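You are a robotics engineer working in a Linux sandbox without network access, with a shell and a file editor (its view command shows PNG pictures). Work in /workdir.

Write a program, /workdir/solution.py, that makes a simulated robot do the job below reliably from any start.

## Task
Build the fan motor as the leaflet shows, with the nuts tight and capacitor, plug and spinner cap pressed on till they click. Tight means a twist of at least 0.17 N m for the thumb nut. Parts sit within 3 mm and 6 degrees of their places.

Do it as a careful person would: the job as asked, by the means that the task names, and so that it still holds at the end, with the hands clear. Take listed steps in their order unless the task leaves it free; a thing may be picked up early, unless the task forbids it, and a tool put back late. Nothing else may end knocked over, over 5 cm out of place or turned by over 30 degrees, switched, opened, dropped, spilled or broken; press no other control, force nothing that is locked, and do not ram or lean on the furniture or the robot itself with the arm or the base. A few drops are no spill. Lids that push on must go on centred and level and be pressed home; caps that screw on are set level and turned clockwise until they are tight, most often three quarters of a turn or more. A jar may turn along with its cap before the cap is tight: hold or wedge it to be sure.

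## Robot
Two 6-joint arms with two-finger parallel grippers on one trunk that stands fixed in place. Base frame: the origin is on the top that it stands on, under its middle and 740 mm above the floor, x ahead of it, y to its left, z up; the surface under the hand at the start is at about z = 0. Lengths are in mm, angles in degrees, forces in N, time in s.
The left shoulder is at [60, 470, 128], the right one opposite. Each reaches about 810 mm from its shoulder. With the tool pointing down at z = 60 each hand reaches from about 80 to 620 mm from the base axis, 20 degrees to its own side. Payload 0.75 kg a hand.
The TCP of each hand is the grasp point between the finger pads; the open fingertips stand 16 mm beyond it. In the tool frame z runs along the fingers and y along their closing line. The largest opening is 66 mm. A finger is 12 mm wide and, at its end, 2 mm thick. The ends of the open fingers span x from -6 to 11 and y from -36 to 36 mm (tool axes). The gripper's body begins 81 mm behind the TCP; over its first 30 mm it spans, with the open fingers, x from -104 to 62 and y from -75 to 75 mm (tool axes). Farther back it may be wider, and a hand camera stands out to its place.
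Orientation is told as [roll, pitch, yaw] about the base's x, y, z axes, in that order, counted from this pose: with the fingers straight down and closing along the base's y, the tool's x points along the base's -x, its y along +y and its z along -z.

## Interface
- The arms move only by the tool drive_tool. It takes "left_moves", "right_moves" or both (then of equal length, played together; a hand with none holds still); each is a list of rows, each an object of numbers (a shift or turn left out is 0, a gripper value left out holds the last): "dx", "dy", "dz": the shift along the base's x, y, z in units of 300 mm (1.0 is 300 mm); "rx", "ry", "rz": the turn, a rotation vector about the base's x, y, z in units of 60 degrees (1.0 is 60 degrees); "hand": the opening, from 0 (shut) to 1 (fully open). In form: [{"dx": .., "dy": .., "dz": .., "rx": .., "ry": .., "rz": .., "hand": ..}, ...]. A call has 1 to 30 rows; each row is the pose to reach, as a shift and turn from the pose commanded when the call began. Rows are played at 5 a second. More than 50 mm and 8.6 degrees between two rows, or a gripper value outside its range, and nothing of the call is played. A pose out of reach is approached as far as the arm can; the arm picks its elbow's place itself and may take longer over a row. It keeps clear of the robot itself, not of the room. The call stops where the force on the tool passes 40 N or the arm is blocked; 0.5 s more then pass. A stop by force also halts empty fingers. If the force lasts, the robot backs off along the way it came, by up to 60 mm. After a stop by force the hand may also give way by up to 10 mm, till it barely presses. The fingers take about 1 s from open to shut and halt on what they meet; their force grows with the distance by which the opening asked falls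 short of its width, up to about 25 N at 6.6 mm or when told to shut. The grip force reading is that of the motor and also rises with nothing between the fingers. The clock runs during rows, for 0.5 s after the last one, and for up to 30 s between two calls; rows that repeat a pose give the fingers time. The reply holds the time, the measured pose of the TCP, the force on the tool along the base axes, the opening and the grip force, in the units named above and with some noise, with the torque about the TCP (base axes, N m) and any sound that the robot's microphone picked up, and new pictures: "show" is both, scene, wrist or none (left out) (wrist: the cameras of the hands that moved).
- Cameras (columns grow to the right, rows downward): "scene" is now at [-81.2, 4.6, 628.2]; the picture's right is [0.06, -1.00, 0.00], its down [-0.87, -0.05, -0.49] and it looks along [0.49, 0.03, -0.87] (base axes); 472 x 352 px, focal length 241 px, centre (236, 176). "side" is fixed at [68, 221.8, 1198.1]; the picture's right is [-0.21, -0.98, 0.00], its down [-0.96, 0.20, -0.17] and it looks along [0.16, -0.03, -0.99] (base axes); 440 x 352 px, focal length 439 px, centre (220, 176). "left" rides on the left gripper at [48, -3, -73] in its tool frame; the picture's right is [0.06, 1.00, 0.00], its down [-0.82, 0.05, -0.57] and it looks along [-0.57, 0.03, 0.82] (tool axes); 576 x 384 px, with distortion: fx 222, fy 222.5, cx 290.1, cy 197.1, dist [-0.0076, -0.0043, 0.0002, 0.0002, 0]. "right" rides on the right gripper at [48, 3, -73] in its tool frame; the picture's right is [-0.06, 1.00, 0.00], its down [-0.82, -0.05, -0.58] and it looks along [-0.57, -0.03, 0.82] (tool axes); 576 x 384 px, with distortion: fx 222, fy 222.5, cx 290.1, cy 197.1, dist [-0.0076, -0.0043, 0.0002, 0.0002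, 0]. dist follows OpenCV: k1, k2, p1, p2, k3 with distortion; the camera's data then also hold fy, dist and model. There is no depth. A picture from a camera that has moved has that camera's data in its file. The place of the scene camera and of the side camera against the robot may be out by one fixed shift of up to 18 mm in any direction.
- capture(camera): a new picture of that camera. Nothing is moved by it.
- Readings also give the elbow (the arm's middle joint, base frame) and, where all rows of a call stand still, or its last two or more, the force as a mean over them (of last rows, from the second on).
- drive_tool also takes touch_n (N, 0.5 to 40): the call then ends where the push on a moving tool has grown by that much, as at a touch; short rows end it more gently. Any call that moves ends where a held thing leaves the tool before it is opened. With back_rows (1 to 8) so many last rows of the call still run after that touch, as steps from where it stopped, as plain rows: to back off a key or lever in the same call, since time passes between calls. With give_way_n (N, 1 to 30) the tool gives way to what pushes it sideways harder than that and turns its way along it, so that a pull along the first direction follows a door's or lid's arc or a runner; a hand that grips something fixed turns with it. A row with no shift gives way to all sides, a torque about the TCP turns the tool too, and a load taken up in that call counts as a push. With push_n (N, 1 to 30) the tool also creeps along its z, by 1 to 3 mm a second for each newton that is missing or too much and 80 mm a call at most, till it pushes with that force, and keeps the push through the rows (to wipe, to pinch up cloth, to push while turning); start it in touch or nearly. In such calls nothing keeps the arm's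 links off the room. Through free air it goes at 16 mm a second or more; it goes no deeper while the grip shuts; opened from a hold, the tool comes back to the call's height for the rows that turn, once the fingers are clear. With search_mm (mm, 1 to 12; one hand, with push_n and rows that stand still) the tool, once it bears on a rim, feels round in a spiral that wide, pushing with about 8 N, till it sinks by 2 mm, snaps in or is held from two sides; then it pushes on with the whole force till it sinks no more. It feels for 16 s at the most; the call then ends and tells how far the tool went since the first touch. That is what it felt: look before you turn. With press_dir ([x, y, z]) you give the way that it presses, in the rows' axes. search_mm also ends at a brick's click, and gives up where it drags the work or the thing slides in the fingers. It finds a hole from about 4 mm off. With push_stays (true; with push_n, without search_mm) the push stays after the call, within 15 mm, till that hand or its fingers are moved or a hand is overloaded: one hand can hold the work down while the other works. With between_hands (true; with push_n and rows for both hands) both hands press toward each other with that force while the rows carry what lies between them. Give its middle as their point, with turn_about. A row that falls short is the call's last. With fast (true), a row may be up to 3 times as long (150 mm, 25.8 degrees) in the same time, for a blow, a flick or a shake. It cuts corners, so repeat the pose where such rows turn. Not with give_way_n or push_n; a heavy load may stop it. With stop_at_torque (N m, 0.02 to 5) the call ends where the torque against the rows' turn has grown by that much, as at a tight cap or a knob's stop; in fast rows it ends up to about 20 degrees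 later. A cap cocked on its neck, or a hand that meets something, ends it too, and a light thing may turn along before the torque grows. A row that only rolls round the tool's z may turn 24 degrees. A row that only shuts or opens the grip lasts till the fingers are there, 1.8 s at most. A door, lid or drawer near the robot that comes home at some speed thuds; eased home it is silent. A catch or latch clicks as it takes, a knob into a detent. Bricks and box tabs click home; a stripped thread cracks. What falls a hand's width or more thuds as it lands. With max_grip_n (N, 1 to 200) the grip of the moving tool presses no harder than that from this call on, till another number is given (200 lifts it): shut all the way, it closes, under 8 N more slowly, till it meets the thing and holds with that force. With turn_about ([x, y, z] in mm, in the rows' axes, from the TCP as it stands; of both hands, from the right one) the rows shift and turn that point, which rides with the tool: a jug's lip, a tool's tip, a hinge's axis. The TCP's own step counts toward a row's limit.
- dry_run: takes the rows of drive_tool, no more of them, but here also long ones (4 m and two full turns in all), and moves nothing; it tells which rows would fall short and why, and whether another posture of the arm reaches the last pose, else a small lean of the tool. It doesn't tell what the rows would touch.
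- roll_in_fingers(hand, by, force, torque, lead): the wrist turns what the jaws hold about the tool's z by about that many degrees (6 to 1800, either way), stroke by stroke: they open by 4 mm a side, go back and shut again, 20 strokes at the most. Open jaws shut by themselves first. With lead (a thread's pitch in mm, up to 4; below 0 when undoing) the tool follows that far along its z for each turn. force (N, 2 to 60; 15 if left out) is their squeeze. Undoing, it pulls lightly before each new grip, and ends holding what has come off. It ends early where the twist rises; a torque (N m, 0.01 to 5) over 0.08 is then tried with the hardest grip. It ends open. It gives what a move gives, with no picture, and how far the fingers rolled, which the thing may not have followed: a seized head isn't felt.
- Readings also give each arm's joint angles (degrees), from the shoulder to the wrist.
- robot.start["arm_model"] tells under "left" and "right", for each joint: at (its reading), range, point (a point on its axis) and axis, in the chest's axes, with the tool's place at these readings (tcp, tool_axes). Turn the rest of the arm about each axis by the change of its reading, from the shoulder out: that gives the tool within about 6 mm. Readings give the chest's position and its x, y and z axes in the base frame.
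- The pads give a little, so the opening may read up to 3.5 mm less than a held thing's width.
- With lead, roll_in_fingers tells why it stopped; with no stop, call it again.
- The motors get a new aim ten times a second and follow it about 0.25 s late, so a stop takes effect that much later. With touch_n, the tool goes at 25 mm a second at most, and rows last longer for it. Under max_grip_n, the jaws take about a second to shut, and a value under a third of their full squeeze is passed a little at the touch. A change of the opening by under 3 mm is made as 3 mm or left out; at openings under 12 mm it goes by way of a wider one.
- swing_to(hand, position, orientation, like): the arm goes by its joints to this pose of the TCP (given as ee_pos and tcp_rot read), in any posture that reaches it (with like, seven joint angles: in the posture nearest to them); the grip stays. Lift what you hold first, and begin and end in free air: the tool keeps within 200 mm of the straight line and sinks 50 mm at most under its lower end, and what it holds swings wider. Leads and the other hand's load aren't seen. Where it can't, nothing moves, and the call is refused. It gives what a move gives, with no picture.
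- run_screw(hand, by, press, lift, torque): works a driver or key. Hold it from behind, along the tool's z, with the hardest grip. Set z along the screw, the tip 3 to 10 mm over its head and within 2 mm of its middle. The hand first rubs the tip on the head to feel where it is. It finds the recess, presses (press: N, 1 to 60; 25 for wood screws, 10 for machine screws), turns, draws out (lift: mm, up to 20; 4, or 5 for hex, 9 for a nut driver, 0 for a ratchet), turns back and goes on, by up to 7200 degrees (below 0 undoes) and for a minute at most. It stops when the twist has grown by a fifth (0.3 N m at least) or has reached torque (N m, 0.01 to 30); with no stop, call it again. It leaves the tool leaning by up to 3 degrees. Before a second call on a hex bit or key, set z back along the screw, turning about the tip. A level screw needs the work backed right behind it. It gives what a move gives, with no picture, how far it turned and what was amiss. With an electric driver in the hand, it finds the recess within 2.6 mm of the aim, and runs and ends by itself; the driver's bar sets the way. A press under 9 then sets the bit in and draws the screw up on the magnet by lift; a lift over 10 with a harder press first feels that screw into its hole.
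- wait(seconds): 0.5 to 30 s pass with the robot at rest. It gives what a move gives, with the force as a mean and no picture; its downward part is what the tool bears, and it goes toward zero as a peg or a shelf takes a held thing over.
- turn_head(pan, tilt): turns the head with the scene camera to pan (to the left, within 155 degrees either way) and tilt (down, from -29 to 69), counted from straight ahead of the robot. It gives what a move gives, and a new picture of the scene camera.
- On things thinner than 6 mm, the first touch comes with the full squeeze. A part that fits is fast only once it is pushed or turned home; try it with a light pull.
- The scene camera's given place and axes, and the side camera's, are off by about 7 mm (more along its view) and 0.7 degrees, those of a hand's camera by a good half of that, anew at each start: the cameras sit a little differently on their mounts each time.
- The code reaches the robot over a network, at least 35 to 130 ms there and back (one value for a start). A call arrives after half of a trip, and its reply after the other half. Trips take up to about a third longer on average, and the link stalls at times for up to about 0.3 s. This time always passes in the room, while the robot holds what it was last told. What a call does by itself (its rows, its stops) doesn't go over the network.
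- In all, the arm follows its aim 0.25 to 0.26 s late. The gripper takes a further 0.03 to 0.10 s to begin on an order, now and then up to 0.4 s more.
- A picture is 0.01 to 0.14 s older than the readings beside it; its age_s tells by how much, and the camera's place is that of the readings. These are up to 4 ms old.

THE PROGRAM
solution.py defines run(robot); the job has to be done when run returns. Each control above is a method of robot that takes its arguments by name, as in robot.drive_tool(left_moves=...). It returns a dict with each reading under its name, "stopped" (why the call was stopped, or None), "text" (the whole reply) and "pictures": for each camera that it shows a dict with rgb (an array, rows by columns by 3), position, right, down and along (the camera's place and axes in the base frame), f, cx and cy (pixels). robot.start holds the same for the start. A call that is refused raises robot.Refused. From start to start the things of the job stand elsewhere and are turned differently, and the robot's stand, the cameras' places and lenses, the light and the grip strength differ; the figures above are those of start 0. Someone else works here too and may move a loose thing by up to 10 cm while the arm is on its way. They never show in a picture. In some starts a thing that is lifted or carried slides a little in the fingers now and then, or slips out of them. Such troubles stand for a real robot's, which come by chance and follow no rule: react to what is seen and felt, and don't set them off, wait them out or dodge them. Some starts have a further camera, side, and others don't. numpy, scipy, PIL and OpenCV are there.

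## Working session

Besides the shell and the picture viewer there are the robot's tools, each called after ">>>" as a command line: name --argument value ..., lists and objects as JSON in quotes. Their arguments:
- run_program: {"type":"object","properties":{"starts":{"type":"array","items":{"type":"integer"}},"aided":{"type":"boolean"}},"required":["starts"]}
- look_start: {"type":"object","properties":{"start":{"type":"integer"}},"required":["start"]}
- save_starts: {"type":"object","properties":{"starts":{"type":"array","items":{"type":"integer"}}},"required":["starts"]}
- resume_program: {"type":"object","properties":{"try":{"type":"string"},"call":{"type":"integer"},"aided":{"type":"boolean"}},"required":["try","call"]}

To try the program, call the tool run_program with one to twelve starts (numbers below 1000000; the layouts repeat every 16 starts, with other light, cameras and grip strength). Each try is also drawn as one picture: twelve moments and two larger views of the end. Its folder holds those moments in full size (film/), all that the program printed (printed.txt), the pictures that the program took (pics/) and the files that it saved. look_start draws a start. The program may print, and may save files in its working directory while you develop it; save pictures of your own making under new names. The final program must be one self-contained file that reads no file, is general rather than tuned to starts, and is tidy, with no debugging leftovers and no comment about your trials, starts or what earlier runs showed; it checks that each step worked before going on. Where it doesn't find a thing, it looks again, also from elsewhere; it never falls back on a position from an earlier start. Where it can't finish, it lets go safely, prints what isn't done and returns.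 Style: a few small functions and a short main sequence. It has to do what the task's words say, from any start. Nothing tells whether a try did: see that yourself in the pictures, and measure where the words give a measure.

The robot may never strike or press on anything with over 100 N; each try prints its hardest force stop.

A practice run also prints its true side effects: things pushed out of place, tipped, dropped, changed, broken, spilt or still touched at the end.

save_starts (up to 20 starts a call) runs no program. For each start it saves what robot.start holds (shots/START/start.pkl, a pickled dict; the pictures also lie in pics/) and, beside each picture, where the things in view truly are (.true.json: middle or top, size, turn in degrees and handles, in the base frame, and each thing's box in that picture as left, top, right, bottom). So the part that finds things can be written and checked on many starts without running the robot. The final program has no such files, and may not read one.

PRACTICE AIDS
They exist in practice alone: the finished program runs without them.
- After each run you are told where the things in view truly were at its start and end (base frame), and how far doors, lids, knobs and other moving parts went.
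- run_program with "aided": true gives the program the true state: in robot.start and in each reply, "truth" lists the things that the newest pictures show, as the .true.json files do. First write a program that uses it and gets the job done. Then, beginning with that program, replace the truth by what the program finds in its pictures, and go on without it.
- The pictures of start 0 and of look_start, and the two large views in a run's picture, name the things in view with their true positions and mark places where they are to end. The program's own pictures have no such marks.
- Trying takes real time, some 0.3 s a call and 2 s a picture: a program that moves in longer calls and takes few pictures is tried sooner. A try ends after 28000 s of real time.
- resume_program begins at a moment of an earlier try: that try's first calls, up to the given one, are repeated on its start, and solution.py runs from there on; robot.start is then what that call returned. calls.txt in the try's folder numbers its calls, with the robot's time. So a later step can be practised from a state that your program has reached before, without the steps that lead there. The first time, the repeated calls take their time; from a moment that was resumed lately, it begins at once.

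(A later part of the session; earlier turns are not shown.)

```bash
cd /workdir && cat src/c_models.py src/f_find.py
```

```text
# ---------------------------------------------------------------- the things, upright and with their foot at the origin

QUARTERS = [turn(Z, angle) for angle in (0, 90, 180, 270)]
STUD = 41.72
LOOP = np.array([shift(z=28) @ turn(Y, -angle) @ shift(6.8) for angle in range(0, 181, 30)])


def polygon(apothem, sides, count, phase=0.0):
    """A regular polygon as so many points, evenly spread in angle."""
    a = 2 * np.pi * np.arange(count) / count
    off_middle = (a - np.radians(phase) + np.pi / sides) % (2 * np.pi / sides) - np.pi / sides
    return np.c_[np.cos(a), np.sin(a)] * (apothem / np.cos(off_middle))[:, None]


def frame(x, y, rim, z0, z1, paint):
    """A rectangular wall around a hollow of these half widths."""
    return wall(rectangle(-x, x, -y, y), rectangle(-x - rim, x + rim, -y - rim, y + rim), z0, z1, paint)


def base_model():
    outer, inner = polygon(50.9, 12, 48, 15), polygon(39.9, 8, 48)
    loops = ((0 * outer, 17.6), (outer, 17.6), (outer, 40.1), (inner, 40.1), (inner, 24.1), (0 * inner, 24.1))
    stud = tube(0, 8.5, 10, 40.3, 'grey', 16) + tube(0, 2.9, 40.3, 108, 'steel', 12)
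    bolt = prism(polygon(4.2, 6, 6, 30), 10, 13, 'steel')
    return (box(-75, 75, -80, 80, 0, 10, 'plate') + loft([np.c_[o, np.full(48, z)] for o, z in loops], 'grey')
            + tube(15.6, 17.8, 24.1, 28.1, 'grey') + placed(placed(stud, shift(STUD, STUD)), *QUARTERS)
            + placed(frame(12.3, 6.3, 2.8, 24.1, 33.1, 'white'), shift(y=85)) + box(-18, 18, 50, 98, 19, 24.1, 'grey')
            + placed(frame(19.5, 8.6, 2.1, 24.1, 32.6, 'black'), shift(y=-85)) + box(-21.8, 21.8, -98, -50, 19, 24.1, 'grey')
            + placed(bolt, *[shift(x, y) for x in (-66.2, 66.2) for y in (-71.1, 71.1)]))


def board_model():
    pockets = placed(frame(15, 7.5, 3.7, 12, 19.6, 'wood'), *[shift(91, 106.3 - 55.5 * n) for n in range(4)])
    return (box(-117, 117, -135.2, 135.2, 0, 12, 'wood') + placed(tube(5.6, 15.8, 12, 21.5, 'wood'), shift(21.3, -105.6))
            + pockets + placed(frame(20, 8.7, 3.7, 12, 19.6, 'wood'), shift(90, -112.8)))


def leaflet_model():
    """A sheet that leans back by 30 degrees on its stand, with its lower edge along y."""
    return loft([np.c_[rectangle(max(z - 12, 0) * 0.577, 170, -218, 218), np.full(4, z)]
                 for z in np.arange(0, 290, 12)] + [np.tile([170, 0, 288], (4, 1))], 'white')


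def yoke_model():
    eighth = [(47, 0), (47, 7.4), (40, 4.4), (40, 10.5), (40, 16.57), (36.1, 20.47), (32.19, 24.38)]
    quarter = np.array(eighth + [(28.28, 28.28)] + [(y, x) for x, y in eighth[:0:-1]])
    inner = np.concatenate([quarter @ q[:2, :2].T for q in QUARTERS])
    lug = placed(tube(3.35, 8.2, 0, 26, 'iron', 20), shift(STUD, STUD))
    return wall(inner, polygon(52, 1000, len(inner)), 0, 26, 'iron') + placed(lug, *QUARTERS)


def pole_model(paint):
    """The dovetail points along x."""
    a = np.radians(np.linspace(-33.2, 33.2, 7))
    back, face = (np.c_[np.cos(a) * r - 32.6, np.sin(a) * r] for r in (25.9, 22.5))
    outer, inner = ([(x, 0), (x, top), (-x, top), (-x, 0)] for x, top in ((6.6, 51), (5.4, 49.8)))
    return (placed(strip(outer, inner, -13.8, 13.8, paint), turn(X, 90)) + box(-5.4, 5.4, -12, 12, 2.2, 47.8, 'copper')
            + prism(np.array([(6.6, -4.1), (13.9, -6.7), (13.9, 6.7), (6.6, 4.1)]), 11.4, 37.5, 'iron')
            + strip(back, face, 11.4, 37.5, 'iron'))


def rotor_model():
    body = [(5, 13), (19.15, 13), (19.15, 16), (20.6, 16), (20.6, 43), (19.15, 43), (19.15, 46), (5, 46)]
    shaft = [(5, 92.6), (4, 92.6), (4, 141), (3.7, 141.6), (3, 142), (0, 142)]
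    return lathe([(0, 0), (5, 0), *body, *shaft], ['steel'] * 4 + ['iron'] * 3 + ['grey'] * 2 + ['steel'] * 6)


def bearing_model():
    profile = [(5.1, 0), (8, 0), (12.35, 0), (14.8, 0), (14.8, 9), (12.35, 9), (8, 9), (5.4, 9), (5.1, 0)]
    return lathe(profile, ['steel', 'black', 'steel', 'steel'] * 2, 32)


def shield_model():
    hub = lathe([(7.8, 30.9), (15.4, 30.9), (15.4, 22.3), (19.9, 22.3), (19.9, 39), (7.8, 39), (7.8, 30.9)], 'grey', 32)
    arm = box(19.4, 51.7, -4.7, 4.7, 25.6, 30.7, 'grey') + placed(tube(3.35, 7.8, 0, 31.1, 'grey', 20), shift(59))
    return hub + tube(47.9, 52.2, 25.3, 30.6, 'grey', 48) + placed(placed(arm, turn(Z, 45)), *QUARTERS)


def nut_model():
    return lathe([(3.2, 0), (6, 0), (6, 4.5), (11.5, 4.5), (11.5, 14.6), (3.2, 14.6), (3.2, 0)], 'brass')


def capacitor_model():
    label = box(-15.4, 15.4, 7.7, 7.8, 20.5, 26.5, 'steel')
    return box(-18.8, 18.8, -7.7, 7.7, 0.15, 29.85, 'black') + placed(label, QUARTERS[0], QUARTERS[2])


def impeller_model():
    half = np.array([(19.3, 10.4, 7.6), (42.5, 30.9, 8.7), (67.5, 44, 8.1), (81.5, 40.2, 6.7), (100.2, 15.2, 2.4)])
    edge = np.r_[half * [1, -1, -1], half[::-1]] + 13 * Z
    spine = edge * [0.99, 0, 0] + 13 * Z
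    blade = loft([spine - Z, edge - Z, edge + Z, spine + Z], 'blue')
    return tube(4.2, 21, 0, 26, 'blue', 32) + placed(blade, *[turn(Z, a) for a in (0, 120, 240)])


def cap_model():
    return lathe([(0, 12), (4, 12), (4, 0), (13, 0), (13, 12), (11.7, 18), (6.2, 23), (0, 23)], 'white')


def finger_corners(gap):
    """The corners of the convex pieces that make up both fingers, in the tool's axes."""
    sections = ((16, -1.6, 8.1, 0, 1.8), (-30, -18.2, 21, 4.6, 18.4), (-55, -27, 28, 7, 27),
                (-48, -20, 24, 6, 42), (-70, -28, 31, 7, 42))
    loops = [np.c_[rectangle(*section[1:]) + (0, gap / 2), np.full(4, section[0])] for section in sections]
    return [np.concatenate(piece) * [1, side, 1] for piece in (loops[:3], loops[3:]) for side in (1, -1)]


FINGER = Solid([skin for corners in finger_corners(0)[::2] for skin in loft(corners.reshape(-1, 4, 3)[::-1], 'black')], 50)


class Kind(Solid):
    """A kind of thing. It looks the same after so many turns about its axis, and some kinds upside down as well;
    its twins are the other half turns, which it may be mistaken for. It can rest with each of the given directions
    pointing down. A mass is given, in kg, where it matters. Limp skins show, but bear nothing."""

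    def __init__(self, name, skins, turns=1, flips=False, rests=(-Z,), spacing=1.5, mass=0.0, limp=()):
        super().__init__([*skins, *limp], spacing)
        firm = Solid(skins, spacing) if limp else self
        self.name, self.round, self.mass, self.corners, self.middle = name, turns == ROUND, mass, firm.corners, firm.middle
        over = shift(*self.middle * Z) @ turn(X, 180) @ shift(*-self.middle * Z)
        self.alike = np.array([turn(Z, 360 * n / turns) @ p for p in (np.eye(4), over)[:1 + flips] for n in range(turns)])
        self.twins = [p for p in (turn(Z, 180), over, over @ turn(Z, 180)) if not any(np.allclose(p, same) for same in self.alike)]
        self.downs, self.rests = np.array(rests), [onto(down, -Z) for down in rests]
        self.hull = np.r_[self.corners[ConvexHull(self.corners).vertices], firm.points[evenly(np.ones(len(firm.points)), 40)]]


ROUND = 24
BASE = Kind('base', base_model(), spacing=3)
BOARD = Kind('board', board_model(), spacing=3)
LEAFLET = Kind('leaflet', leaflet_model(), spacing=50)
BEARING = Kind('bearing', bearing_model(), ROUND, True, (-Z, X))
YOKE = Kind('stator yoke', yoke_model(), 4, True, spacing=2, mass=0.55)
RED_POLE = Kind('red pole', pole_model('red'), rests=(-Z, Z, X, -X, Y, -Y))
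YELLOW_POLE = Kind('yellow pole', pole_model('yellow'), rests=(-Z, Z, X, -X, Y, -Y))
ROTOR = Kind('rotor', rotor_model(), ROUND, rests=(-Z, X), spacing=2, mass=0.45)
SPACER = Kind('spacer', tube(5.2, 9, 0, 14, 'brass'), ROUND, True, (-Z, X))
SHIELD = Kind('end shield', shield_model(), 4, rests=(-Z, Z), spacing=2)
NUT = Kind('thumb nut', nut_model(), ROUND, rests=(-Z, Z, X))
PLUG = Kind('plug', box(-11.85, 11.85, -5.75, 5.75, 0.15, 27.85, 'white'), 2, rests=(-Z, Z, X, Y),
            limp=loft(apply(LOOP, ring(1.2, 0, 12)), 'blue'))
CAPACITOR = Kind('capacitor', capacitor_model(), 2, rests=(-Z, Z, X, Y))
COLLAR = Kind('drive collar', tube(4.3, 10.9, 0, 10, 'black'), ROUND, True, (-Z, X))
IMPELLER = Kind('impeller', impeller_model(), 3, True, spacing=3)
CAP = Kind('spinner cap', cap_model(), ROUND, rests=(-Z, Z, X))


# ---------------------------------------------------------------- finding things

class Relief:
    """How high things stand over each spot of the table."""
    CELL, CORNER, SHAPE = 1.5, np.array([-150, -630]), np.array([600, 980])

    def __init__(self, things, heights=0):
        self.heights = np.zeros(self.SHAPE, np.float32)
        triangles = [solid.facing(at, at[:3, 3] + 1e6 * Z) for solid, at in things]
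        triangles = np.concatenate(triangles + [np.zeros((0, 3, 3))])
        corners = np.int32(((triangles[..., :2] - self.CORNER) / self.CELL - 0.5)[..., ::-1] * 16)
        tops = triangles[..., 2].max(axis=1)
        for index in tops.argsort():
            cv2.fillConvexPoly(self.heights, corners[index], tops[index], shift=4)
        self.heights, self.maps = np.maximum(self.heights, heights), {}

    def grown(self, margin):
        """The greatest height within a margin of each cell; the least one, for a margin below 0."""
        if margin not in self.maps:
            self.maps[margin] = (cv2.dilate if margin > 0 else cv2.erode)(self.heights, disc(abs(margin) / self.CELL))
        return self.maps[margin]

    def under(self, points, margin=0):
        return self.grown(margin)[self.cells(points)]

    def cells(self, points):
        return tuple(((points[..., n] - self.CORNER[n]) / self.CELL).astype(np.int32).clip(0, self.SHAPE[n] - 1) for n in (0, 1))

    def settle(self, kind, poses, free=0.0):
        """The poses, each raised or lowered till it lies within so many mm of resting."""
        points = apply(poses, kind.hull)
        low, high = (np.max(self.under(points, margin) - points[..., 2], axis=-1) for margin in (-3, 3 if free else -3))
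        return pose(poses[..., :3, :3], poses[..., :3, 3] + np.clip(0, low - free, high + free)[..., None] * Z)


def disc(radius):
    return cv2.getStructuringElement(cv2.MORPH_ELLIPSE, (2 * int(round(radius)) + 1,) * 2)


class Hints:
    """What the views agree on about a rectangle of the table, apart from the known things: where each paint is,
    and where anything at all stands."""
    LEVELS = (2, 12, 34)

    def __init__(self, views, known, low, high, step=3):
        self.step = step
        self.grid = np.stack(np.meshgrid(*map(np.arange, low, high, [step] * 2), 0, indexing='ij'), -1)[:, :, 0] * 1.0
        ground = Relief(known)
        floor = self.grid + ground.under(self.grid)[..., None].clip(0, 12) * Z
        usual = np.ones((len(PAINT),) + floor.shape[:2], np.float32)
        usual[:2], usual[PAINT['plate']] = 4, np.where(ground.under(self.grid, 3) == 10, 8, 0.3 if known else 4)
        masks = [view.without(known) for view in views]
        self.maps = np.array([self.agreement(views, masks, floor + level * Z, usual) for level in self.LEVELS])
        self.occupied = np.uint8(np.sum(self.maps[0] * (usual <= 1), axis=0) > 0.3)
        self.clear(np.linalg.norm(self.grid, axis=2) < 68)

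    def agreement(self, views, masks, points, usual):
        total, weights = np.zeros_like(usual), np.zeros_like(usual[0])
        for view, mask in zip(views, masks):
            pixels, rays = view.project(points), view.at[:3, 3] - points
            weight = view.sample(pixels, mask) * np.float32(rays[..., 2] * 250 / np.einsum('...i,...i', rays, rays)) ** 2
            seen = weight > 0.05
            density = paint_density(view.colours(view.sample(pixels)[seen])) * usual[:, seen]
            total[:, seen] += weight[seen] * np.sqrt(density / (density.sum(axis=0) + 2))
            weights[seen] += weight[seen]
        return (total / (weights + 0.05)) ** 2

    def clear(self, mask):
        self.maps[:, :, mask > 0], self.occupied[mask > 0] = 0, 0

    def forget(self, kind, at):
        self.clear(Relief([(kind, at)]).under(self.grid, 4.5))

    def blobs(self):
        """Where something stands that is more than a speck, where it is large, and the bulk of what is large."""
        some = cv2.morphologyEx(cv2.morphologyEx(self.occupied, cv2.MORPH_OPEN, disc(1)), cv2.MORPH_CLOSE, disc(2))
        _, labels, stats, _ = cv2.connectedComponentsWithStats(some)
        some, large = (some * (stats[labels, cv2.CC_STAT_AREA] * self.step ** 2 > area) for area in (450, 4000))
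        closed = cv2.morphologyEx(large, cv2.MORPH_CLOSE, disc(9 / self.step))
        return some, large, cv2.morphologyEx(closed, cv2.MORPH_OPEN, np.ones((60 // self.step | 1,) * 2))

    def leaflets(self):
        """The poses of the two leaflets, whose pale sheets hide the far side of the table."""
        pale = np.tensordot([(name in ('white', 'grey', 'steel')) - (name in ('table', 'wood')) for name in PAINT], self.maps[0], 1)
        grid, yaws, heat = np.mgrid[-80:81:self.step, -260:261:self.step, :1].T[0].swapaxes(0, 1), range(-6, 7, 2), []
        for yaw in yaws:
            behind, aside, _ = np.moveaxis(apply(turn(Z, -yaw), grid), -1, 0)
            kernel = np.where((behind > 0) & (np.abs(aside) < 212), 1.0 * (behind < 72), -0.5 * (np.abs(behind) < 32))
            heat.append(cv2.filter2D(pale, -1, kernel * self.step ** 2, borderType=cv2.BORDER_CONSTANT))
        heat = np.array(heat) * (np.abs(self.grid[..., 0] - 510) < 90)
        for _ in range(2):
            yaw, *cell = np.unravel_index(heat.argmax(), heat.shape)
            DBG.append(heat.max())
            if heat.max() > 1500:
                yield shift(*self.grid[tuple(cell)] - 4 * X) @ turn(Z, yaws[yaw])
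            heat *= np.abs(self.grid[..., 1] - self.grid[tuple(cell)][1]) > 420

    def heights(self):
        """A guess at the height of unknown things, as for a Relief. Beyond both sides anything may stand."""
        some, large, _ = self.blobs()
        inward = cv2.distanceTransform(cv2.morphologyEx(large, cv2.MORPH_CLOSE, disc(5)), cv2.DIST_L2, 3) * self.step
        beside_arm = np.hypot(self.grid[..., 0], np.abs(self.grid[..., 1]) - 470) < 240
        heights = np.maximum(some * 40.0, (inward > 0) * (60 + 3 * inward).clip(0, np.where(beside_arm, 130, 280)))
        heights[:, [0, -1]] = 180
        scale, corner = self.step / Relief.CELL, (self.grid[0, 0, :2] - Relief.CORNER) / Relief.CELL - 0.5
        return cv2.warpAffine(np.float32(heights), np.c_[scale * np.eye(2), corner[::-1]], tuple(Relief.SHAPE[::-1]),
                              flags=cv2.INTER_NEAREST, borderMode=cv2.BORDER_REPLICATE)

    def spots(self, paints, inner, outer):
        """Places with these paints in a ring around them and little beside it, the likeliest first."""
        rim = max(12, (outer - inner) // 3)
        radius = self.step * np.hypot(*np.indices(disc((outer + rim) / self.step).shape) - round((outer + rim) / self.step))
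        band, beside = (inner <= radius) & (radius <= outer), (inner - rim < radius) & (radius < outer + rim)
        kernel = band / band.sum() - 0.6 * (beside & ~band) / (beside & ~band).sum()
        _, large, bulk = self.blobs()
        allowed = (1 - 0.5 * large * (outer < 30)) * (1 - cv2.dilate(bulk, disc(4)) * (outer < 30))
        while True:
            heat = self.maps[:, [PAINT[name] for name in paints]].sum(axis=1).max(axis=0)
            heat = cv2.filter2D(heat, -1, kernel, borderType=cv2.BORDER_REPLICATE) * allowed
            if heat.max() < 0.03:
                return
            spot = self.grid[np.unravel_index(heat.argmax(), heat.shape)]
            allowed[np.linalg.norm(self.grid - spot, axis=2) < outer + 6] = 0
            yield spot


def best_views(views, spot, radius, count):
    """The views that show a spot largest and freest, from differing directions; the best comes last."""
    around = spot + radius * 0.7 * DIRECTIONS[::7]
    rays = np.array([view.at[:3, 3] - spot for view in views])
    merit = np.array([view.shows(around).mean() for view in views]) ** 2 / np.linalg.norm(rays, axis=1)
    chosen, least = [], max(merit.max() / 5, 1e-4)
    while len(chosen) < count and merit.max() > least:
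        chosen.append(merit.argmax())
        merit *= (np.linalg.norm(unit(rays) - unit(rays[chosen[-1]]), axis=1) / 0.4).clip(0, 1)
    return [views[index] for index in chosen[::-1]]


class Part:
    """A thing that was found: its kind, its pose, how well it fits the pictures, and how much of them it explains."""

    def __init__(self, kind, at, quality=0.0, evidence=0.0):
        self.kind, self.at, self.quality, self.evidence = kind, at, quality, evidence

    @property
    def middle(self):
        return apply(self.at, self.kind.middle)

    def overlaps(self, other):
        return np.linalg.norm((self.middle - other.middle)[:2]) < 16

    @property
    def leans(self):
        return np.min((self.at @ self.kind.alike)[:, 2, :3] @ self.kind.downs.T) > -np.cos(np.radians(3))


def marking(kind, at, view):
    """What a view adds to a pose by the mark that tells a part's ends apart: the plug's blue loop, the copper that
    shows at a pole's foot, or the lettering on the capacitor's upper half."""
    eye = apply(inverse(at), view.at[:3, 3]) - kind.middle
    if kind is PLUG:
        return np.clip(view.mean_colour(apply(at, LOOP[1:-1, :3, 3])) @ [0, 1, -1] - 0.4, 0, 0.25)
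    if kind in (RED_POLE, YELLOW_POLE) and abs(unit(eye)[2]) > 0.55:
        end = apply(at, np.mgrid[-2:3:2, -7:8:2, :1].reshape(3, -1).T + (25.5 + 24 * np.sign(eye[2])) * Z)
        copper, bobbin = PAINT_MEANS[[PAINT['copper'], PAINT['red' if kind is RED_POLE else 'yellow']], 1:]
        covered = (view.mean_colour(end)[1:] - copper) @ (bobbin - copper) / np.sum((bobbin - copper) ** 2)
        return np.clip(0.45 * (covered - 0.65) * np.sign(eye[2]), -0.12, 0.04) * view.shows(end).all()
    if kind is CAPACITOR and abs(unit(eye)[1]) > 0.3:
        line = np.mgrid[-14:15:2, :1, -2:3:2].reshape(3, -1).T + 7.8 * np.sign(eye) * Y
        upper, lower = (apply(at, line + height * Z) for height in (23.5, 6.5))
        return np.clip((view.mean_colour(upper) - view.mean_colour(lower))[0] / 4, -0.15, 0.1) * view.shows(np.r_[upper, lower]).all()
    return 0


def rated(kind, fitted, patches):
    """A fit as a part."""
    edges, paints, possible = sum(patch.score(kind, fitted.at[None])[0] for patch in patches)
    share = fitted.share + np.mean([marking(kind, fitted.at, patch.view) for patch in patches])
    return Part(kind, fitted.at, share + (edges + paints) / (possible + 100), (edges + paints) * share)


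Guess = collections.namedtuple('Guess', 'score kind at leaning odds')


def guessed(kind, rest, patches, spot, ground):
    """The pose near a spot in which a kind of thing best explains some patches, on one of its rests or, if none is
    given, leaning. Things seldom lean or stand on their heads."""
    leaning, size = rest is None, kind.radius
    count = (4000 if leaning else 900) // min(len(kind.alike), 3)
    yaws = Rotation.from_rotvec(RANDOM.uniform(0, 2 * np.pi, (count, 1)) * Z).as_matrix()
    rotations = Rotation.random(count, RANDOM).as_matrix() if leaning else yaws @ rest[:3, :3]
    middles = spot + RANDOM.normal(size=(count, 3)) * (size / 4 + 1) * [1, 1, 0]
    rounds = [(keep * (1 + 3 * leaning), copies, size * mm, degrees * np.array([leaning, leaning, 1])) for keep, copies, mm, degrees in
              ((12, 14, 0.1, 10), (5, 20, 0.06, 6), (2, 24, 0.035, 3.5), (1, 24, 0.02, 2))]
    at = climb(kind, patches, ground.settle(kind, pose(rotations, middles - rotations @ kind.middle)), rounds,
               lambda tried: ground.settle(kind, tried, 1.5))[0]
    odds = (0.9 if leaning else 1) * (0.8 if (at @ kind.alike)[:, 2, 2].max() < -0.5 else 1)
    return Guess(odds * sum(patch.score(kind, at[None])[0, :2].sum() for patch in patches), kind, at, leaning, odds)


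def recognise(kinds, views, spot, ground, known):
    """What the thing near a spot may be, among these kinds; the likeliest first."""
    def fitted(guess):
        expected, prior = ((guess.at, stiffness((4, 4, 1), 8)) if guess.leaning else
                           (ground.settle(guess.kind, guess.at), stiffness((4, 4, 0.3), (0.5, 0.5, 8))))
        part = rated(guess.kind, fit(guess.kind, views, expected, prior, known, (2, 1.5, 1.2, 1), guess.at), patches)
        return Part(part.kind, part.at, part.quality - 0.4 * (1 - guess.odds), part.evidence * guess.odds)

    radius = max(kind.radius for kind in kinds)
    centre = spot * [1, 1, 0] + (ground.under(spot, -3) + min(radius * 0.6, kinds[0].middle[2])) * Z
    views = best_views(views, centre, radius, 3)
    if not views:
        return []
    patches = [Patch(view, centre, radius + 4, known) for view in views]
    guesses = sorted((guessed(kind, rest, patches, spot, ground) for kind in kinds for rest in kind.rests), key=lambda guess: -guess.score)
    parts = [fitted(guess) for guess in guesses[:4] if guess.score > 0.6 * guesses[0].score]
    best = max(parts, key=lambda part: part.evidence, default=None)
    if radius < 40 and best and (0.2 < best.quality < 0.7 or ground.under(best.middle, 24) - ground.under(best.middle, -24) > 2):
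        leaning = [guessed(kind, None, patches, best.middle, ground) for kind in list(dict.fromkeys(guess.kind for guess in guesses))[:3]]
        parts += [fitted(guess) for guess in leaning if guess.score > 0.7 * guesses[0].score]
    return sorted(parts, key=lambda part: -part.evidence)


def track(kind, view, expected, prior, known, mm=5, degrees=6):
    """A thing that is expected within so many mm and degrees of a pose, as a view shows it."""
    patch = Patch(view, apply(expected, kind.middle), kind.radius + mm, known)
    rounds = [(1, 300, mm, degrees), (1, 160, mm / 2, degrees / 2), (1, 90, mm / 4, degrees / 4)]
    starts = expected, climb(kind, [patch], expected[None], rounds)[0]
    return max((rated(kind, fit(kind, [view], expected, prior, known, start=start), [patch]) for start in starts),
               key=lambda part: part.quality)


def find_in(view, kind, poses):
    """The fit of a large thing in a view whose own place is only roughly known, near one of these poses."""
    patch = Patch(view, apply(poses[len(poses) // 2], kind.middle), 1.1 * kind.radius)
    at = climb(kind, [patch], poses, [(20, 20, 5, (2.5, 2.5, 4)), (6, 40, 3, 2), (3, 50, 1.5, 1)])[0]
    return fit(kind, [view], at, stiffness(10, 4), spreads=WIDE)


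def find_fixed(kind, views, guesses, mm, degrees):
    """The pose of the base or the board, which stand flat. Each guess is a set of poses at one spot."""
    grid = np.linspace(-mm, mm, 13)
    shaken = np.array([shift(x, y) @ turn(Z, yaw) for x in grid for y in grid for yaw in np.linspace(-degrees, degrees, 11)])
    for poses in guesses:
        near = best_views(views, poses[0][:3, 3], kind.radius, 3)
        fits = [[find_in(view, kind, at @ shaken) for view in near] for at in poses]
        best = max(fits, key=lambda row: sum(f.share + view.contrast(kind, f.at) for f, view in zip(row, near)))
        DBG.append(np.round([np.mean([f.share + view.contrast(kind, f.at) for f, view in zip(row, near)]) for row in fits], 2))
        if near and np.mean([f.share for f in best]) > 0.27:
            at = np.median([f.at for f in best], axis=0)
            return shift(*at[:2, 3]) @ turn(Z, np.degrees(np.arctan2(at[1, 0], at[0, 0])))
    raise Unfinished(f'the {kind.name} was not found')


WIDE = (5, 4, 3, 2.5, 2, 1.5, 1.2, 1, 0.8, 0.8)
DBG = []
```

```bash
cd /workdir && cat src/e_view.py; cat tools/ed.py; cat exp/dry7.py; cat tools/dry.py
```

```text
# ---------------------------------------------------------------- pictures

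PAINT_MEANS, PAINT_SPREADS = np.split(np.array(list(COLOURS.values()), np.float32), 2, axis=1)
TO_COLOUR = np.array([[1 / 3, -0.56, 0.83], [1 / 3, -0.27, -1.39], [1 / 3, 0.83, 0.56]], np.float32)


def likeness(colours, paints):
    """From 0 to 1, how well colours agree with paints."""
    off = (colours - PAINT_MEANS[paints]) / PAINT_SPREADS[paints]
    return (1 + np.einsum('...i,...i', off, off) / 9) ** -4


def paint_density(colours):
    """How likely each paint is to show these colours, with the paints along the first axis."""
    paints = np.arange(len(PAINT)).reshape((-1,) + (1,) * (colours.ndim - 1))
    return likeness(colours, paints) / PAINT_SPREADS.prod(axis=1)[paints]


def lens(focal, x, y, fy=None):
    return np.array([(focal, 0, x), (0, fy or focal, y), (0, 0, 1.0)])


class View:
    """A hand camera's picture, with the camera's pose and the part of the picture that the hand leaves free."""

    def __init__(self, arm, picture):
        self.arm, self.read, self.gap = arm, arm.joints - arm.offsets, arm.gap
        self.lens = lens(picture['f'], picture['cx'], picture['cy'], picture.get('fy'))
        rgb = np.ascontiguousarray(picture['rgb'])
        self.image = cv2.GaussianBlur(cv2.undistort(rgb, self.lens, np.float64(picture.get('dist', [0] * 5))), (0, 0), 0.5)
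        self.place()
        self.table = self.table_colour(arm.white)

    def place(self):
        self.tool = self.arm.chain(self.read + self.arm.offsets)[0]
        self.at = self.tool @ self.arm.mount
        self.free = np.ones(self.image.shape[:2], np.uint8)
        for finger in finger_corners(self.gap):
            pixels = np.rint(self.project(apply(self.tool, finger))).astype(np.int32)
            cv2.fillConvexPoly(self.free, cv2.convexHull(pixels), 0)
        self.free = cv2.erode(self.free, np.ones((7, 7), np.uint8), borderValue=0)

    @property
    def hand(self):
        """The fingers and what they hold, as pairs of solid and pose."""
        fingers = [(FINGER, self.tool @ np.diag([1, side, 1, 1]) @ shift(y=self.gap / 2)) for side in (1, -1)]
        return fingers + [(self.arm.load.kind, self.tool @ self.arm.load.at)] if self.arm.load else fingers

    def without(self, things):
        """The free part of the picture, less what shows things higher than the board."""
        mask = self.free.copy()
        for solid, at in things:
            triangles = solid.facing(at, self.at[:3, 3])
            triangles = triangles[(triangles[..., 2].max(axis=1) > 12.5) | (solid not in (BASE, BOARD))]
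            for corners in np.rint(self.project(triangles).clip(-3000, 3000)).astype(np.int32):
                cv2.fillConvexPoly(mask, corners, 0)
        return cv2.erode(mask, None)

    def table_colour(self, white):
        """The commonest colour at the table's level is the table's; a hue known before narrows the choice."""
        below = self.at[:3, 3] * [1, 1, 0] + np.mgrid[-200:200:5, -200:200:5, :1].reshape(3, -1).T
        below = below[self.shows(below) & (below[:, 0] > 50) & (below[:, 0] < 500)]
        colours = np.log(self.sample(self.project(np.r_[below, [self.at[:3, 3]]])[None])[0] + np.float32(10)) @ TO_COLOUR
        near = np.abs(colours[:, 1] + 0.375) < 0.275 if white is None else np.linalg.norm(colours[:, 1:] - white[1:], axis=1) < 0.08
        return np.float32(np.median(colours[near] if near.sum() > 50 else colours if white is None else [white], axis=0))

    def colours(self, rgb):
        return np.log(rgb + np.float32(10)) @ TO_COLOUR - self.table

    def mean_colour(self, points):
        return self.colours(self.sample(self.project(points)[None])[0]).mean(axis=0)

    def project(self, points):
        pixels = apply(inverse(self.at), points) @ self.lens.T
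        return pixels[..., :2] / np.maximum(pixels[..., 2:], 1e-3)

    def sample(self, pixels, image=None):
        """The picture, or a map of the same size, at pixels given as rows by columns by 2."""
        pixels = pixels.clip(-9, 9999).astype(np.float32)
        return cv2.remap(self.image if image is None else image, pixels, None, cv2.INTER_LINEAR)

    def shows(self, points):
        return self.sample(self.project(points)[None], self.free)[0] > 0 if len(points) else np.zeros(0, bool)

    def outline(self, solid, at, others=(), masked=True):
        index, paints = solid.outline(at, self.at, others)
        points = apply(at, solid.points[index])
        seen = self.shows(points) if masked else np.all(np.abs(self.project(points) / self.lens[:2, 2] - 1) < 0.93, axis=1)
        return index[seen], paints[seen]

    def contrast(self, solid, at):
        """Above 0 where the picture is lighter at a solid's light paints than at its dark ones."""
        eye = self.at[:3, 3]
        areas = np.sum(solid.areas * unit(apply(inverse(at), eye) - solid.triangles[:, 0]), axis=1).clip(0)
        points, which = solid.scatter(areas / (np.bincount(solid.paints, areas)[solid.paints] + 20), 400)
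        points = apply(at, points)
        seen = self.shows(points) & ~hidden(points, solid.facing(at, eye), self.at)
        expected = PAINT_MEANS[solid.paints[which], 0]
        lightness = self.colours(self.sample(self.project(points)[None])[0])[:, 0]
        return np.sum((expected - np.sum(expected * seen) / max(seen.sum(), 1)) * lightness * seen) / (seen.sum() + 3)

    def lines(self, points, tangents):
        """Where pieces of edge lie in the picture, the direction to their left, and their length."""
        pixels = self.project(points)
        along = self.project(points + tangents) - pixels
        return pixels, unit(along)[:, ::-1] * [1, -1], np.linalg.norm(along, axis=1)

    def match(self, pixels, normals, paints, spread):
        """How far to its left each piece of edge is found in the picture, and from 0 to 1 how surely."""
        taps = np.arange(-np.ceil(2.5 * spread) - 2, np.ceil(2.5 * spread) + 2.1, 0.5, dtype=np.float32)
        across = pixels[:, None] + taps[:, None] * normals[:, None]
        beside = 0.8 * normals[:, None, ::-1] * [1, -1]
        profile = (self.sample(across + beside).astype(np.float32) + self.sample(across - beside)) / 2
        slope = profile[:, 5:-1] - profile[:, 1:-5]
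        slope = np.sqrt(np.einsum('...i,...i', slope, slope) / 12)
        before, here, after = slope[:, :-2], slope[:, 1:-1], slope[:, 2:]
        row, tap = np.nonzero((here > before) & (here >= after))
        before, here, after = before[row, tap], here[row, tap], after[row, tap]
        offset = taps[tap + 4] + 0.25 * (before - after) / (before - 2 * here + after)
        weight = here ** 2 / (here ** 2 + 16) * np.exp(-0.5 * (offset / spread) ** 2)
        for paint, side in ((paints[row, 0], tap + 7), (paints[row, 1], tap + 1)):
            weight *= np.where(paint < 0, 1, 0.4 + 0.6 * np.sqrt(likeness(self.colours(profile[row, side]), paint)))
        best, order = np.zeros((2, len(pixels))), weight.argsort()
        best[:, row[order]] = offset[order], weight[order]
        return best

    def equations(self, solid, at, outline, spread):
        """The normal equations for the step that nudges a solid onto its edges, and the length of edge that was
        found and that was sought."""
        index, paints = outline
        if not len(index):
            return np.zeros((6, 6)), np.zeros(6), np.zeros(2)
        points = apply(at, solid.points[index])
        pixels, normals, length = self.lines(points, solid.tangents[index] @ at[:3, :3].T)
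        offset, weight = self.match(pixels, normals, paints, spread)
        local = apply(inverse(self.at), points)
        pull = normals * self.lens[0, 0] / local[:, 2:]
        pull = np.c_[pull, -np.sum(pull * local[:, :2], axis=1) / local[:, 2]] @ self.at[:3, :3].T
        slopes = np.c_[pull, np.cross(points - at[:3, 3], pull)]
        weighted = slopes.T * weight * length.clip(0, 3) / (3 * spread ** 2)
        return weighted @ slopes, weighted @ offset, np.array([weight @ length, length.sum()])


Fit = collections.namedtuple('Fit', 'at information share length')


def fit(solid, views, expected, prior, others=(), spreads=(2.5, 2, 1.5, 1.2, 1, 0.8, 0.8), start=None, masked=True):
    """Fits a solid to its edges. Gives its pose as the last view has it (the views' places disagree a little),
    what the pictures tell of that, the share of its edges that was found, and their length in pixels."""
    spring = stiffness(0.8, 0.3) * (1 if len(views) > 1 else 1e6)
    at = expected if start is None else start
    own = [at] * len(views)
    for number, spread in enumerate(spreads):
        if number % 4 == 0:
            outlines = [view.outline(solid, place, others, masked) for view, place in zip(views, own)]
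        terms = [view.equations(solid, place, outline, spread) for view, place, outline in zip(views, own, outlines)]
        gives = [np.linalg.inv(matrix + spring) for matrix, _, _ in terms]
        pulls = [vector + matrix @ difference(place, at) for (matrix, vector, _), place in zip(terms, own)]
        information = sum(spring @ give @ matrix for give, (matrix, _, _) in zip(gives, terms))
        pull = sum(spring @ give @ pull for give, pull in zip(gives, pulls)) + prior @ difference(expected, at)
        step = np.linalg.solve(information + prior, pull)
        own = [nudged(at, give @ (pull + spring @ step)) for give, pull in zip(gives, pulls)]
        at = nudged(at, step)
    found, sought = sum(lengths for _, _, lengths in terms)
    return Fit(own[-1], information, found / (sought + 1e-9), sought)


class Patch:
    """A view turned toward a spot and scaled to a thing's radius, as maps of how much each pixel speaks for an edge
    in each of 8 directions and for each paint. Known things in front of the spot leave it blank."""
    SIZE = 100

    def __init__(self, view, spot, radius, known=()):
        camera, size = aimed(view.at[:3, 3], spot), self.SIZE
        distance = np.linalg.norm(spot - camera[:3, 3])
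        self.pixel = (radius + 5) / 34
        own = lens(distance / self.pixel, size / 2 - 0.5, size / 2 - 0.5)
        self.view, self.eye, self.projection = view, camera[:3, 3], own @ inverse(camera)[:3]
        warp = own @ camera[:3, :3].T @ view.at[:3, :3] @ np.linalg.inv(view.lens)
        rgb = cv2.warpPerspective(view.image, lens(2, 0.5, 0.5) @ warp, (2 * size, 2 * size))
        rgb = cv2.resize(np.float32(rgb), (size, size), interpolation=cv2.INTER_AREA)
        behind, covered = self.scenery(camera, own, distance, radius, known)
        self.free = cv2.erode(cv2.warpPerspective(view.free, warp, (size, size)) * ~covered, None, borderValue=0)
        density = paint_density(view.colours(rgb))
        expected = np.take_along_axis(density, behind[None], 0)[0] + 0.15 * density[:2].sum(0) + 0.1 * density.mean(0)
        paints = np.log((density + 2) / (expected + 2)).clip(-2, 2) / 2
        self.maps = np.float32(np.r_[self.edges(rgb, distance / view.lens[0, 0]), paints] * self.free).ravel()

    def scenery(self, camera, own, distance, radius, known):
        """The paint that known things show at each pixel, and where they stand in front of the spot."""
        grid = np.stack([*np.mgrid[0.5:self.SIZE:2, 0.5:self.SIZE:2][::-1], np.ones((self.SIZE // 2,) * 2)], -1)
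        points = apply(camera, grid.reshape(-1, 3) @ np.linalg.inv(own).T * distance)
        fronts = [solid.front(at, self.eye) for solid, at in known]
        triangles = [apply(at, solid.triangles[front]) for (solid, at), front in zip(known, fronts)]
        paints = np.concatenate([solid.paints[front] for (solid, _), front in zip(known, fronts)] + [[0]])
        ratio, which = cast(points, np.concatenate(triangles + [np.zeros((0, 3, 3))]), camera)
        maps = np.where(ratio > 0, paints[which], 0), ratio > distance / (distance - radius)
        return [m.reshape(grid.shape[:2]).repeat(2, 0).repeat(2, 1) for m in maps]

    def edges(self, rgb, source_pixel):
        gx, gy = (cv2.Sobel(rgb, -1, dx, 1 - dx) * max(source_pixel / self.pixel, 1) / 8 for dx in (1, 0))
        xx, xy, yy = (np.einsum('ijk,ijk->ij', a, b) / 3 for a, b in ((gx, gx), (gx, gy), (gy, gy)))
        maps = []
        for angle in np.arange(8) * np.pi / 8:
            c, s = np.float32([np.cos(angle), np.sin(angle)])
            across = (xx * s * s - 2 * xy * c * s + yy * c * c) / (xx + yy + 1e-3)
            maps.append(cv2.GaussianBlur(cv2.dilate(across ** 4 * (xx + yy) / (xx + yy + 30), None), (0, 0), 1) - 0.45)
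        return maps

    def score(self, solid, poses):
        """How much speaks for a solid at each of a stack of poses: by its edges, by its paints; and how much might."""
        toward = np.einsum('nij,ni->nj', poses[:, :3, :3], self.eye - apply(poses, solid.middle))
        directions, which = np.unique((toward @ DIRECTIONS.T).argmax(axis=1), return_inverse=True)
        points, paints, sizes = (np.array(column)[which] for column in zip(*map(solid.sketch, directions)))
        projection = np.float32(self.projection @ poses)
        local = projection[:, None, :, :3] @ np.swapaxes(points, 2, 3)
        spots = local[:, ::2] + projection[:, None, :, 3:]
        spots = spots[:, :, :2] / spots[:, :, 2:]
        along = local[:, 1, :2] - spots[:, 0] * local[:, 1, 2:]
        bins = np.rint(np.arctan2(along[:, 1], along[:, 0]) * (8 / np.pi)).astype(np.int32) % 8
        spots = (spots + 0.5).clip(0, self.SIZE - 1).astype(np.int32)
        cells = spots[:, :, 1] * self.SIZE + spots[:, :, 0]
        sizes = sizes / [self.pixel, 8 * self.pixel ** 2]
        found = self.maps[np.stack([bins, 8 + paints], axis=1) * self.SIZE ** 2 + cells].mean(axis=2) * sizes
        return np.c_[found, np.sum(self.free.ravel()[cells].mean(axis=2) * sizes, axis=1)]


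def climb(solid, patches, poses, rounds, settle=lambda tried: tried):
    """Random search from a stack of poses. Each round keeps so many, tries so many shaken copies of each, and
    shakes by so many mm and degrees. Gives the poses that are left, the best first."""
    def rate(poses):
        return sum(patch.score(solid, poses)[:, :2].sum(axis=1) for patch in patches)
    scores = rate(poses)
    for keep, copies, mm, degrees in rounds:
        kept = poses[np.argsort(-scores)[:keep]]
        steps = RANDOM.normal(size=(len(kept), copies, 6)) * np.r_[np.ones(3) * mm, np.radians(np.ones(3) * degrees)]
        steps[:, 0] = 0
        steps, parents = steps.reshape(-1, 6), kept.repeat(copies, axis=0)
        rotations = Rotation.from_rotvec(steps[:, 3:]).as_matrix() @ parents[:, :3, :3]
        tried = settle(pose(rotations, apply(parents, solid.middle) + steps[:, :3] - rotations @ solid.middle))
        scores = rate(tried).reshape(len(kept), copies)
        poses, scores = tried[np.arange(len(kept)) * copies + scores.argmax(axis=1)], scores.max(axis=1)
    return poses[np.argsort(-scores)]
def sub(p,*pairs):
    p='/workdir/'+p; s=open(p).read()
    for a,b in pairs:
        assert s.count(a)==1,(p,a,s.count(a)); s=s.replace(a,b)
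    open(p,'w').write(s)
def cut(p,a,b,new):
    p='/workdir/'+p; s=open(p).read(); assert s.count(a)==1,(p,a,s.count(a)); i=s.index(a); j=s.index(b,i+1) if b else len(s)
    open(p,'w').write(s[:i]+new+s[j:])
def run(robot):
    r = Logged(robot); bench = Bench(r, [s.kind for s in STEPS]); t = _time.process_time(); bad = []
    B = robot.things[0][1]; bench.fixed = {BASE: B, BOARD: robot.things[1][1]}; bench.clutter = np.zeros_like(Relief([]).heights)
    for arm in bench.arms: arm.white = None
    rest = robot.things[2:-1]; first = int(_os.environ.get('FIRST', 7))
    for step in STEPS[:first]:
        th = next(x for x in rest if x[0] is step.kind); rest = [x for x in rest if x is not th]; th[1] = B @ step.place; bench.built.append(Part(step.kind, th[1]))
    bench.loose = [Part(k, at, 0.8, 100) for k, at in rest]
    for n, step in list(enumerate(STEPS))[first:int(_os.environ.get('LAST', 19))]:
        log('STEP', n, step.kind.name, 'cpu %.0f' % (_time.process_time() - t))
        try:
            if n in (0, 17): persist(bench, prepare, n, tries=3)
            persist(bench, build, step, tries=2)
        except Unfinished as e:
            log('UNFINISHED', e); bad.append(n)
        except Exception:
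            log('CRASH', _tb.format_exc()); bad.append(-n)
    persist(bench, clear_away)
    log('END', bad); print('step', n, 'bad', bad, 'cpu %.0f' % (_time.process_time() - t))
from fake import *
import dev
st=int(sys.argv[2]) if len(sys.argv)>2 else 0
K=dev._kinds(); B,P=pickle.load(open('/workdir/view/cal1.pkl','rb'))[st][1]
things=[(BASE,B),(BOARD,P)]+[(K[n],at) for n,at,q,ok in pickle.load(open(f'/workdir/view/gt{st}.pkl','rb'))]
things.append((Solid(box(0,4,-210,210,0,300,'white'),50),B@shift(175)@turn(Y,15)))
os.makedirs(f'/tmp/dry{st}',exist_ok=True); src=open(sys.argv[1]).read(); os.chdir(f'/tmp/dry{st}'); dev._LOG=open('dev.txt','w'); exec(compile(src,sys.argv[1],'exec'),vars(dev)); r=Fake(st,things)
if os.environ.get('PROF'):
    import cProfile,pstats; pr=cProfile.Profile(); pr.runcall(dev.run,r); pstats.Stats(pr).sort_stats('cumtime').print_stats(40)
else: dev.run(r)
print('calls',r.n,'pics',r.pics,'t',r.t)
```

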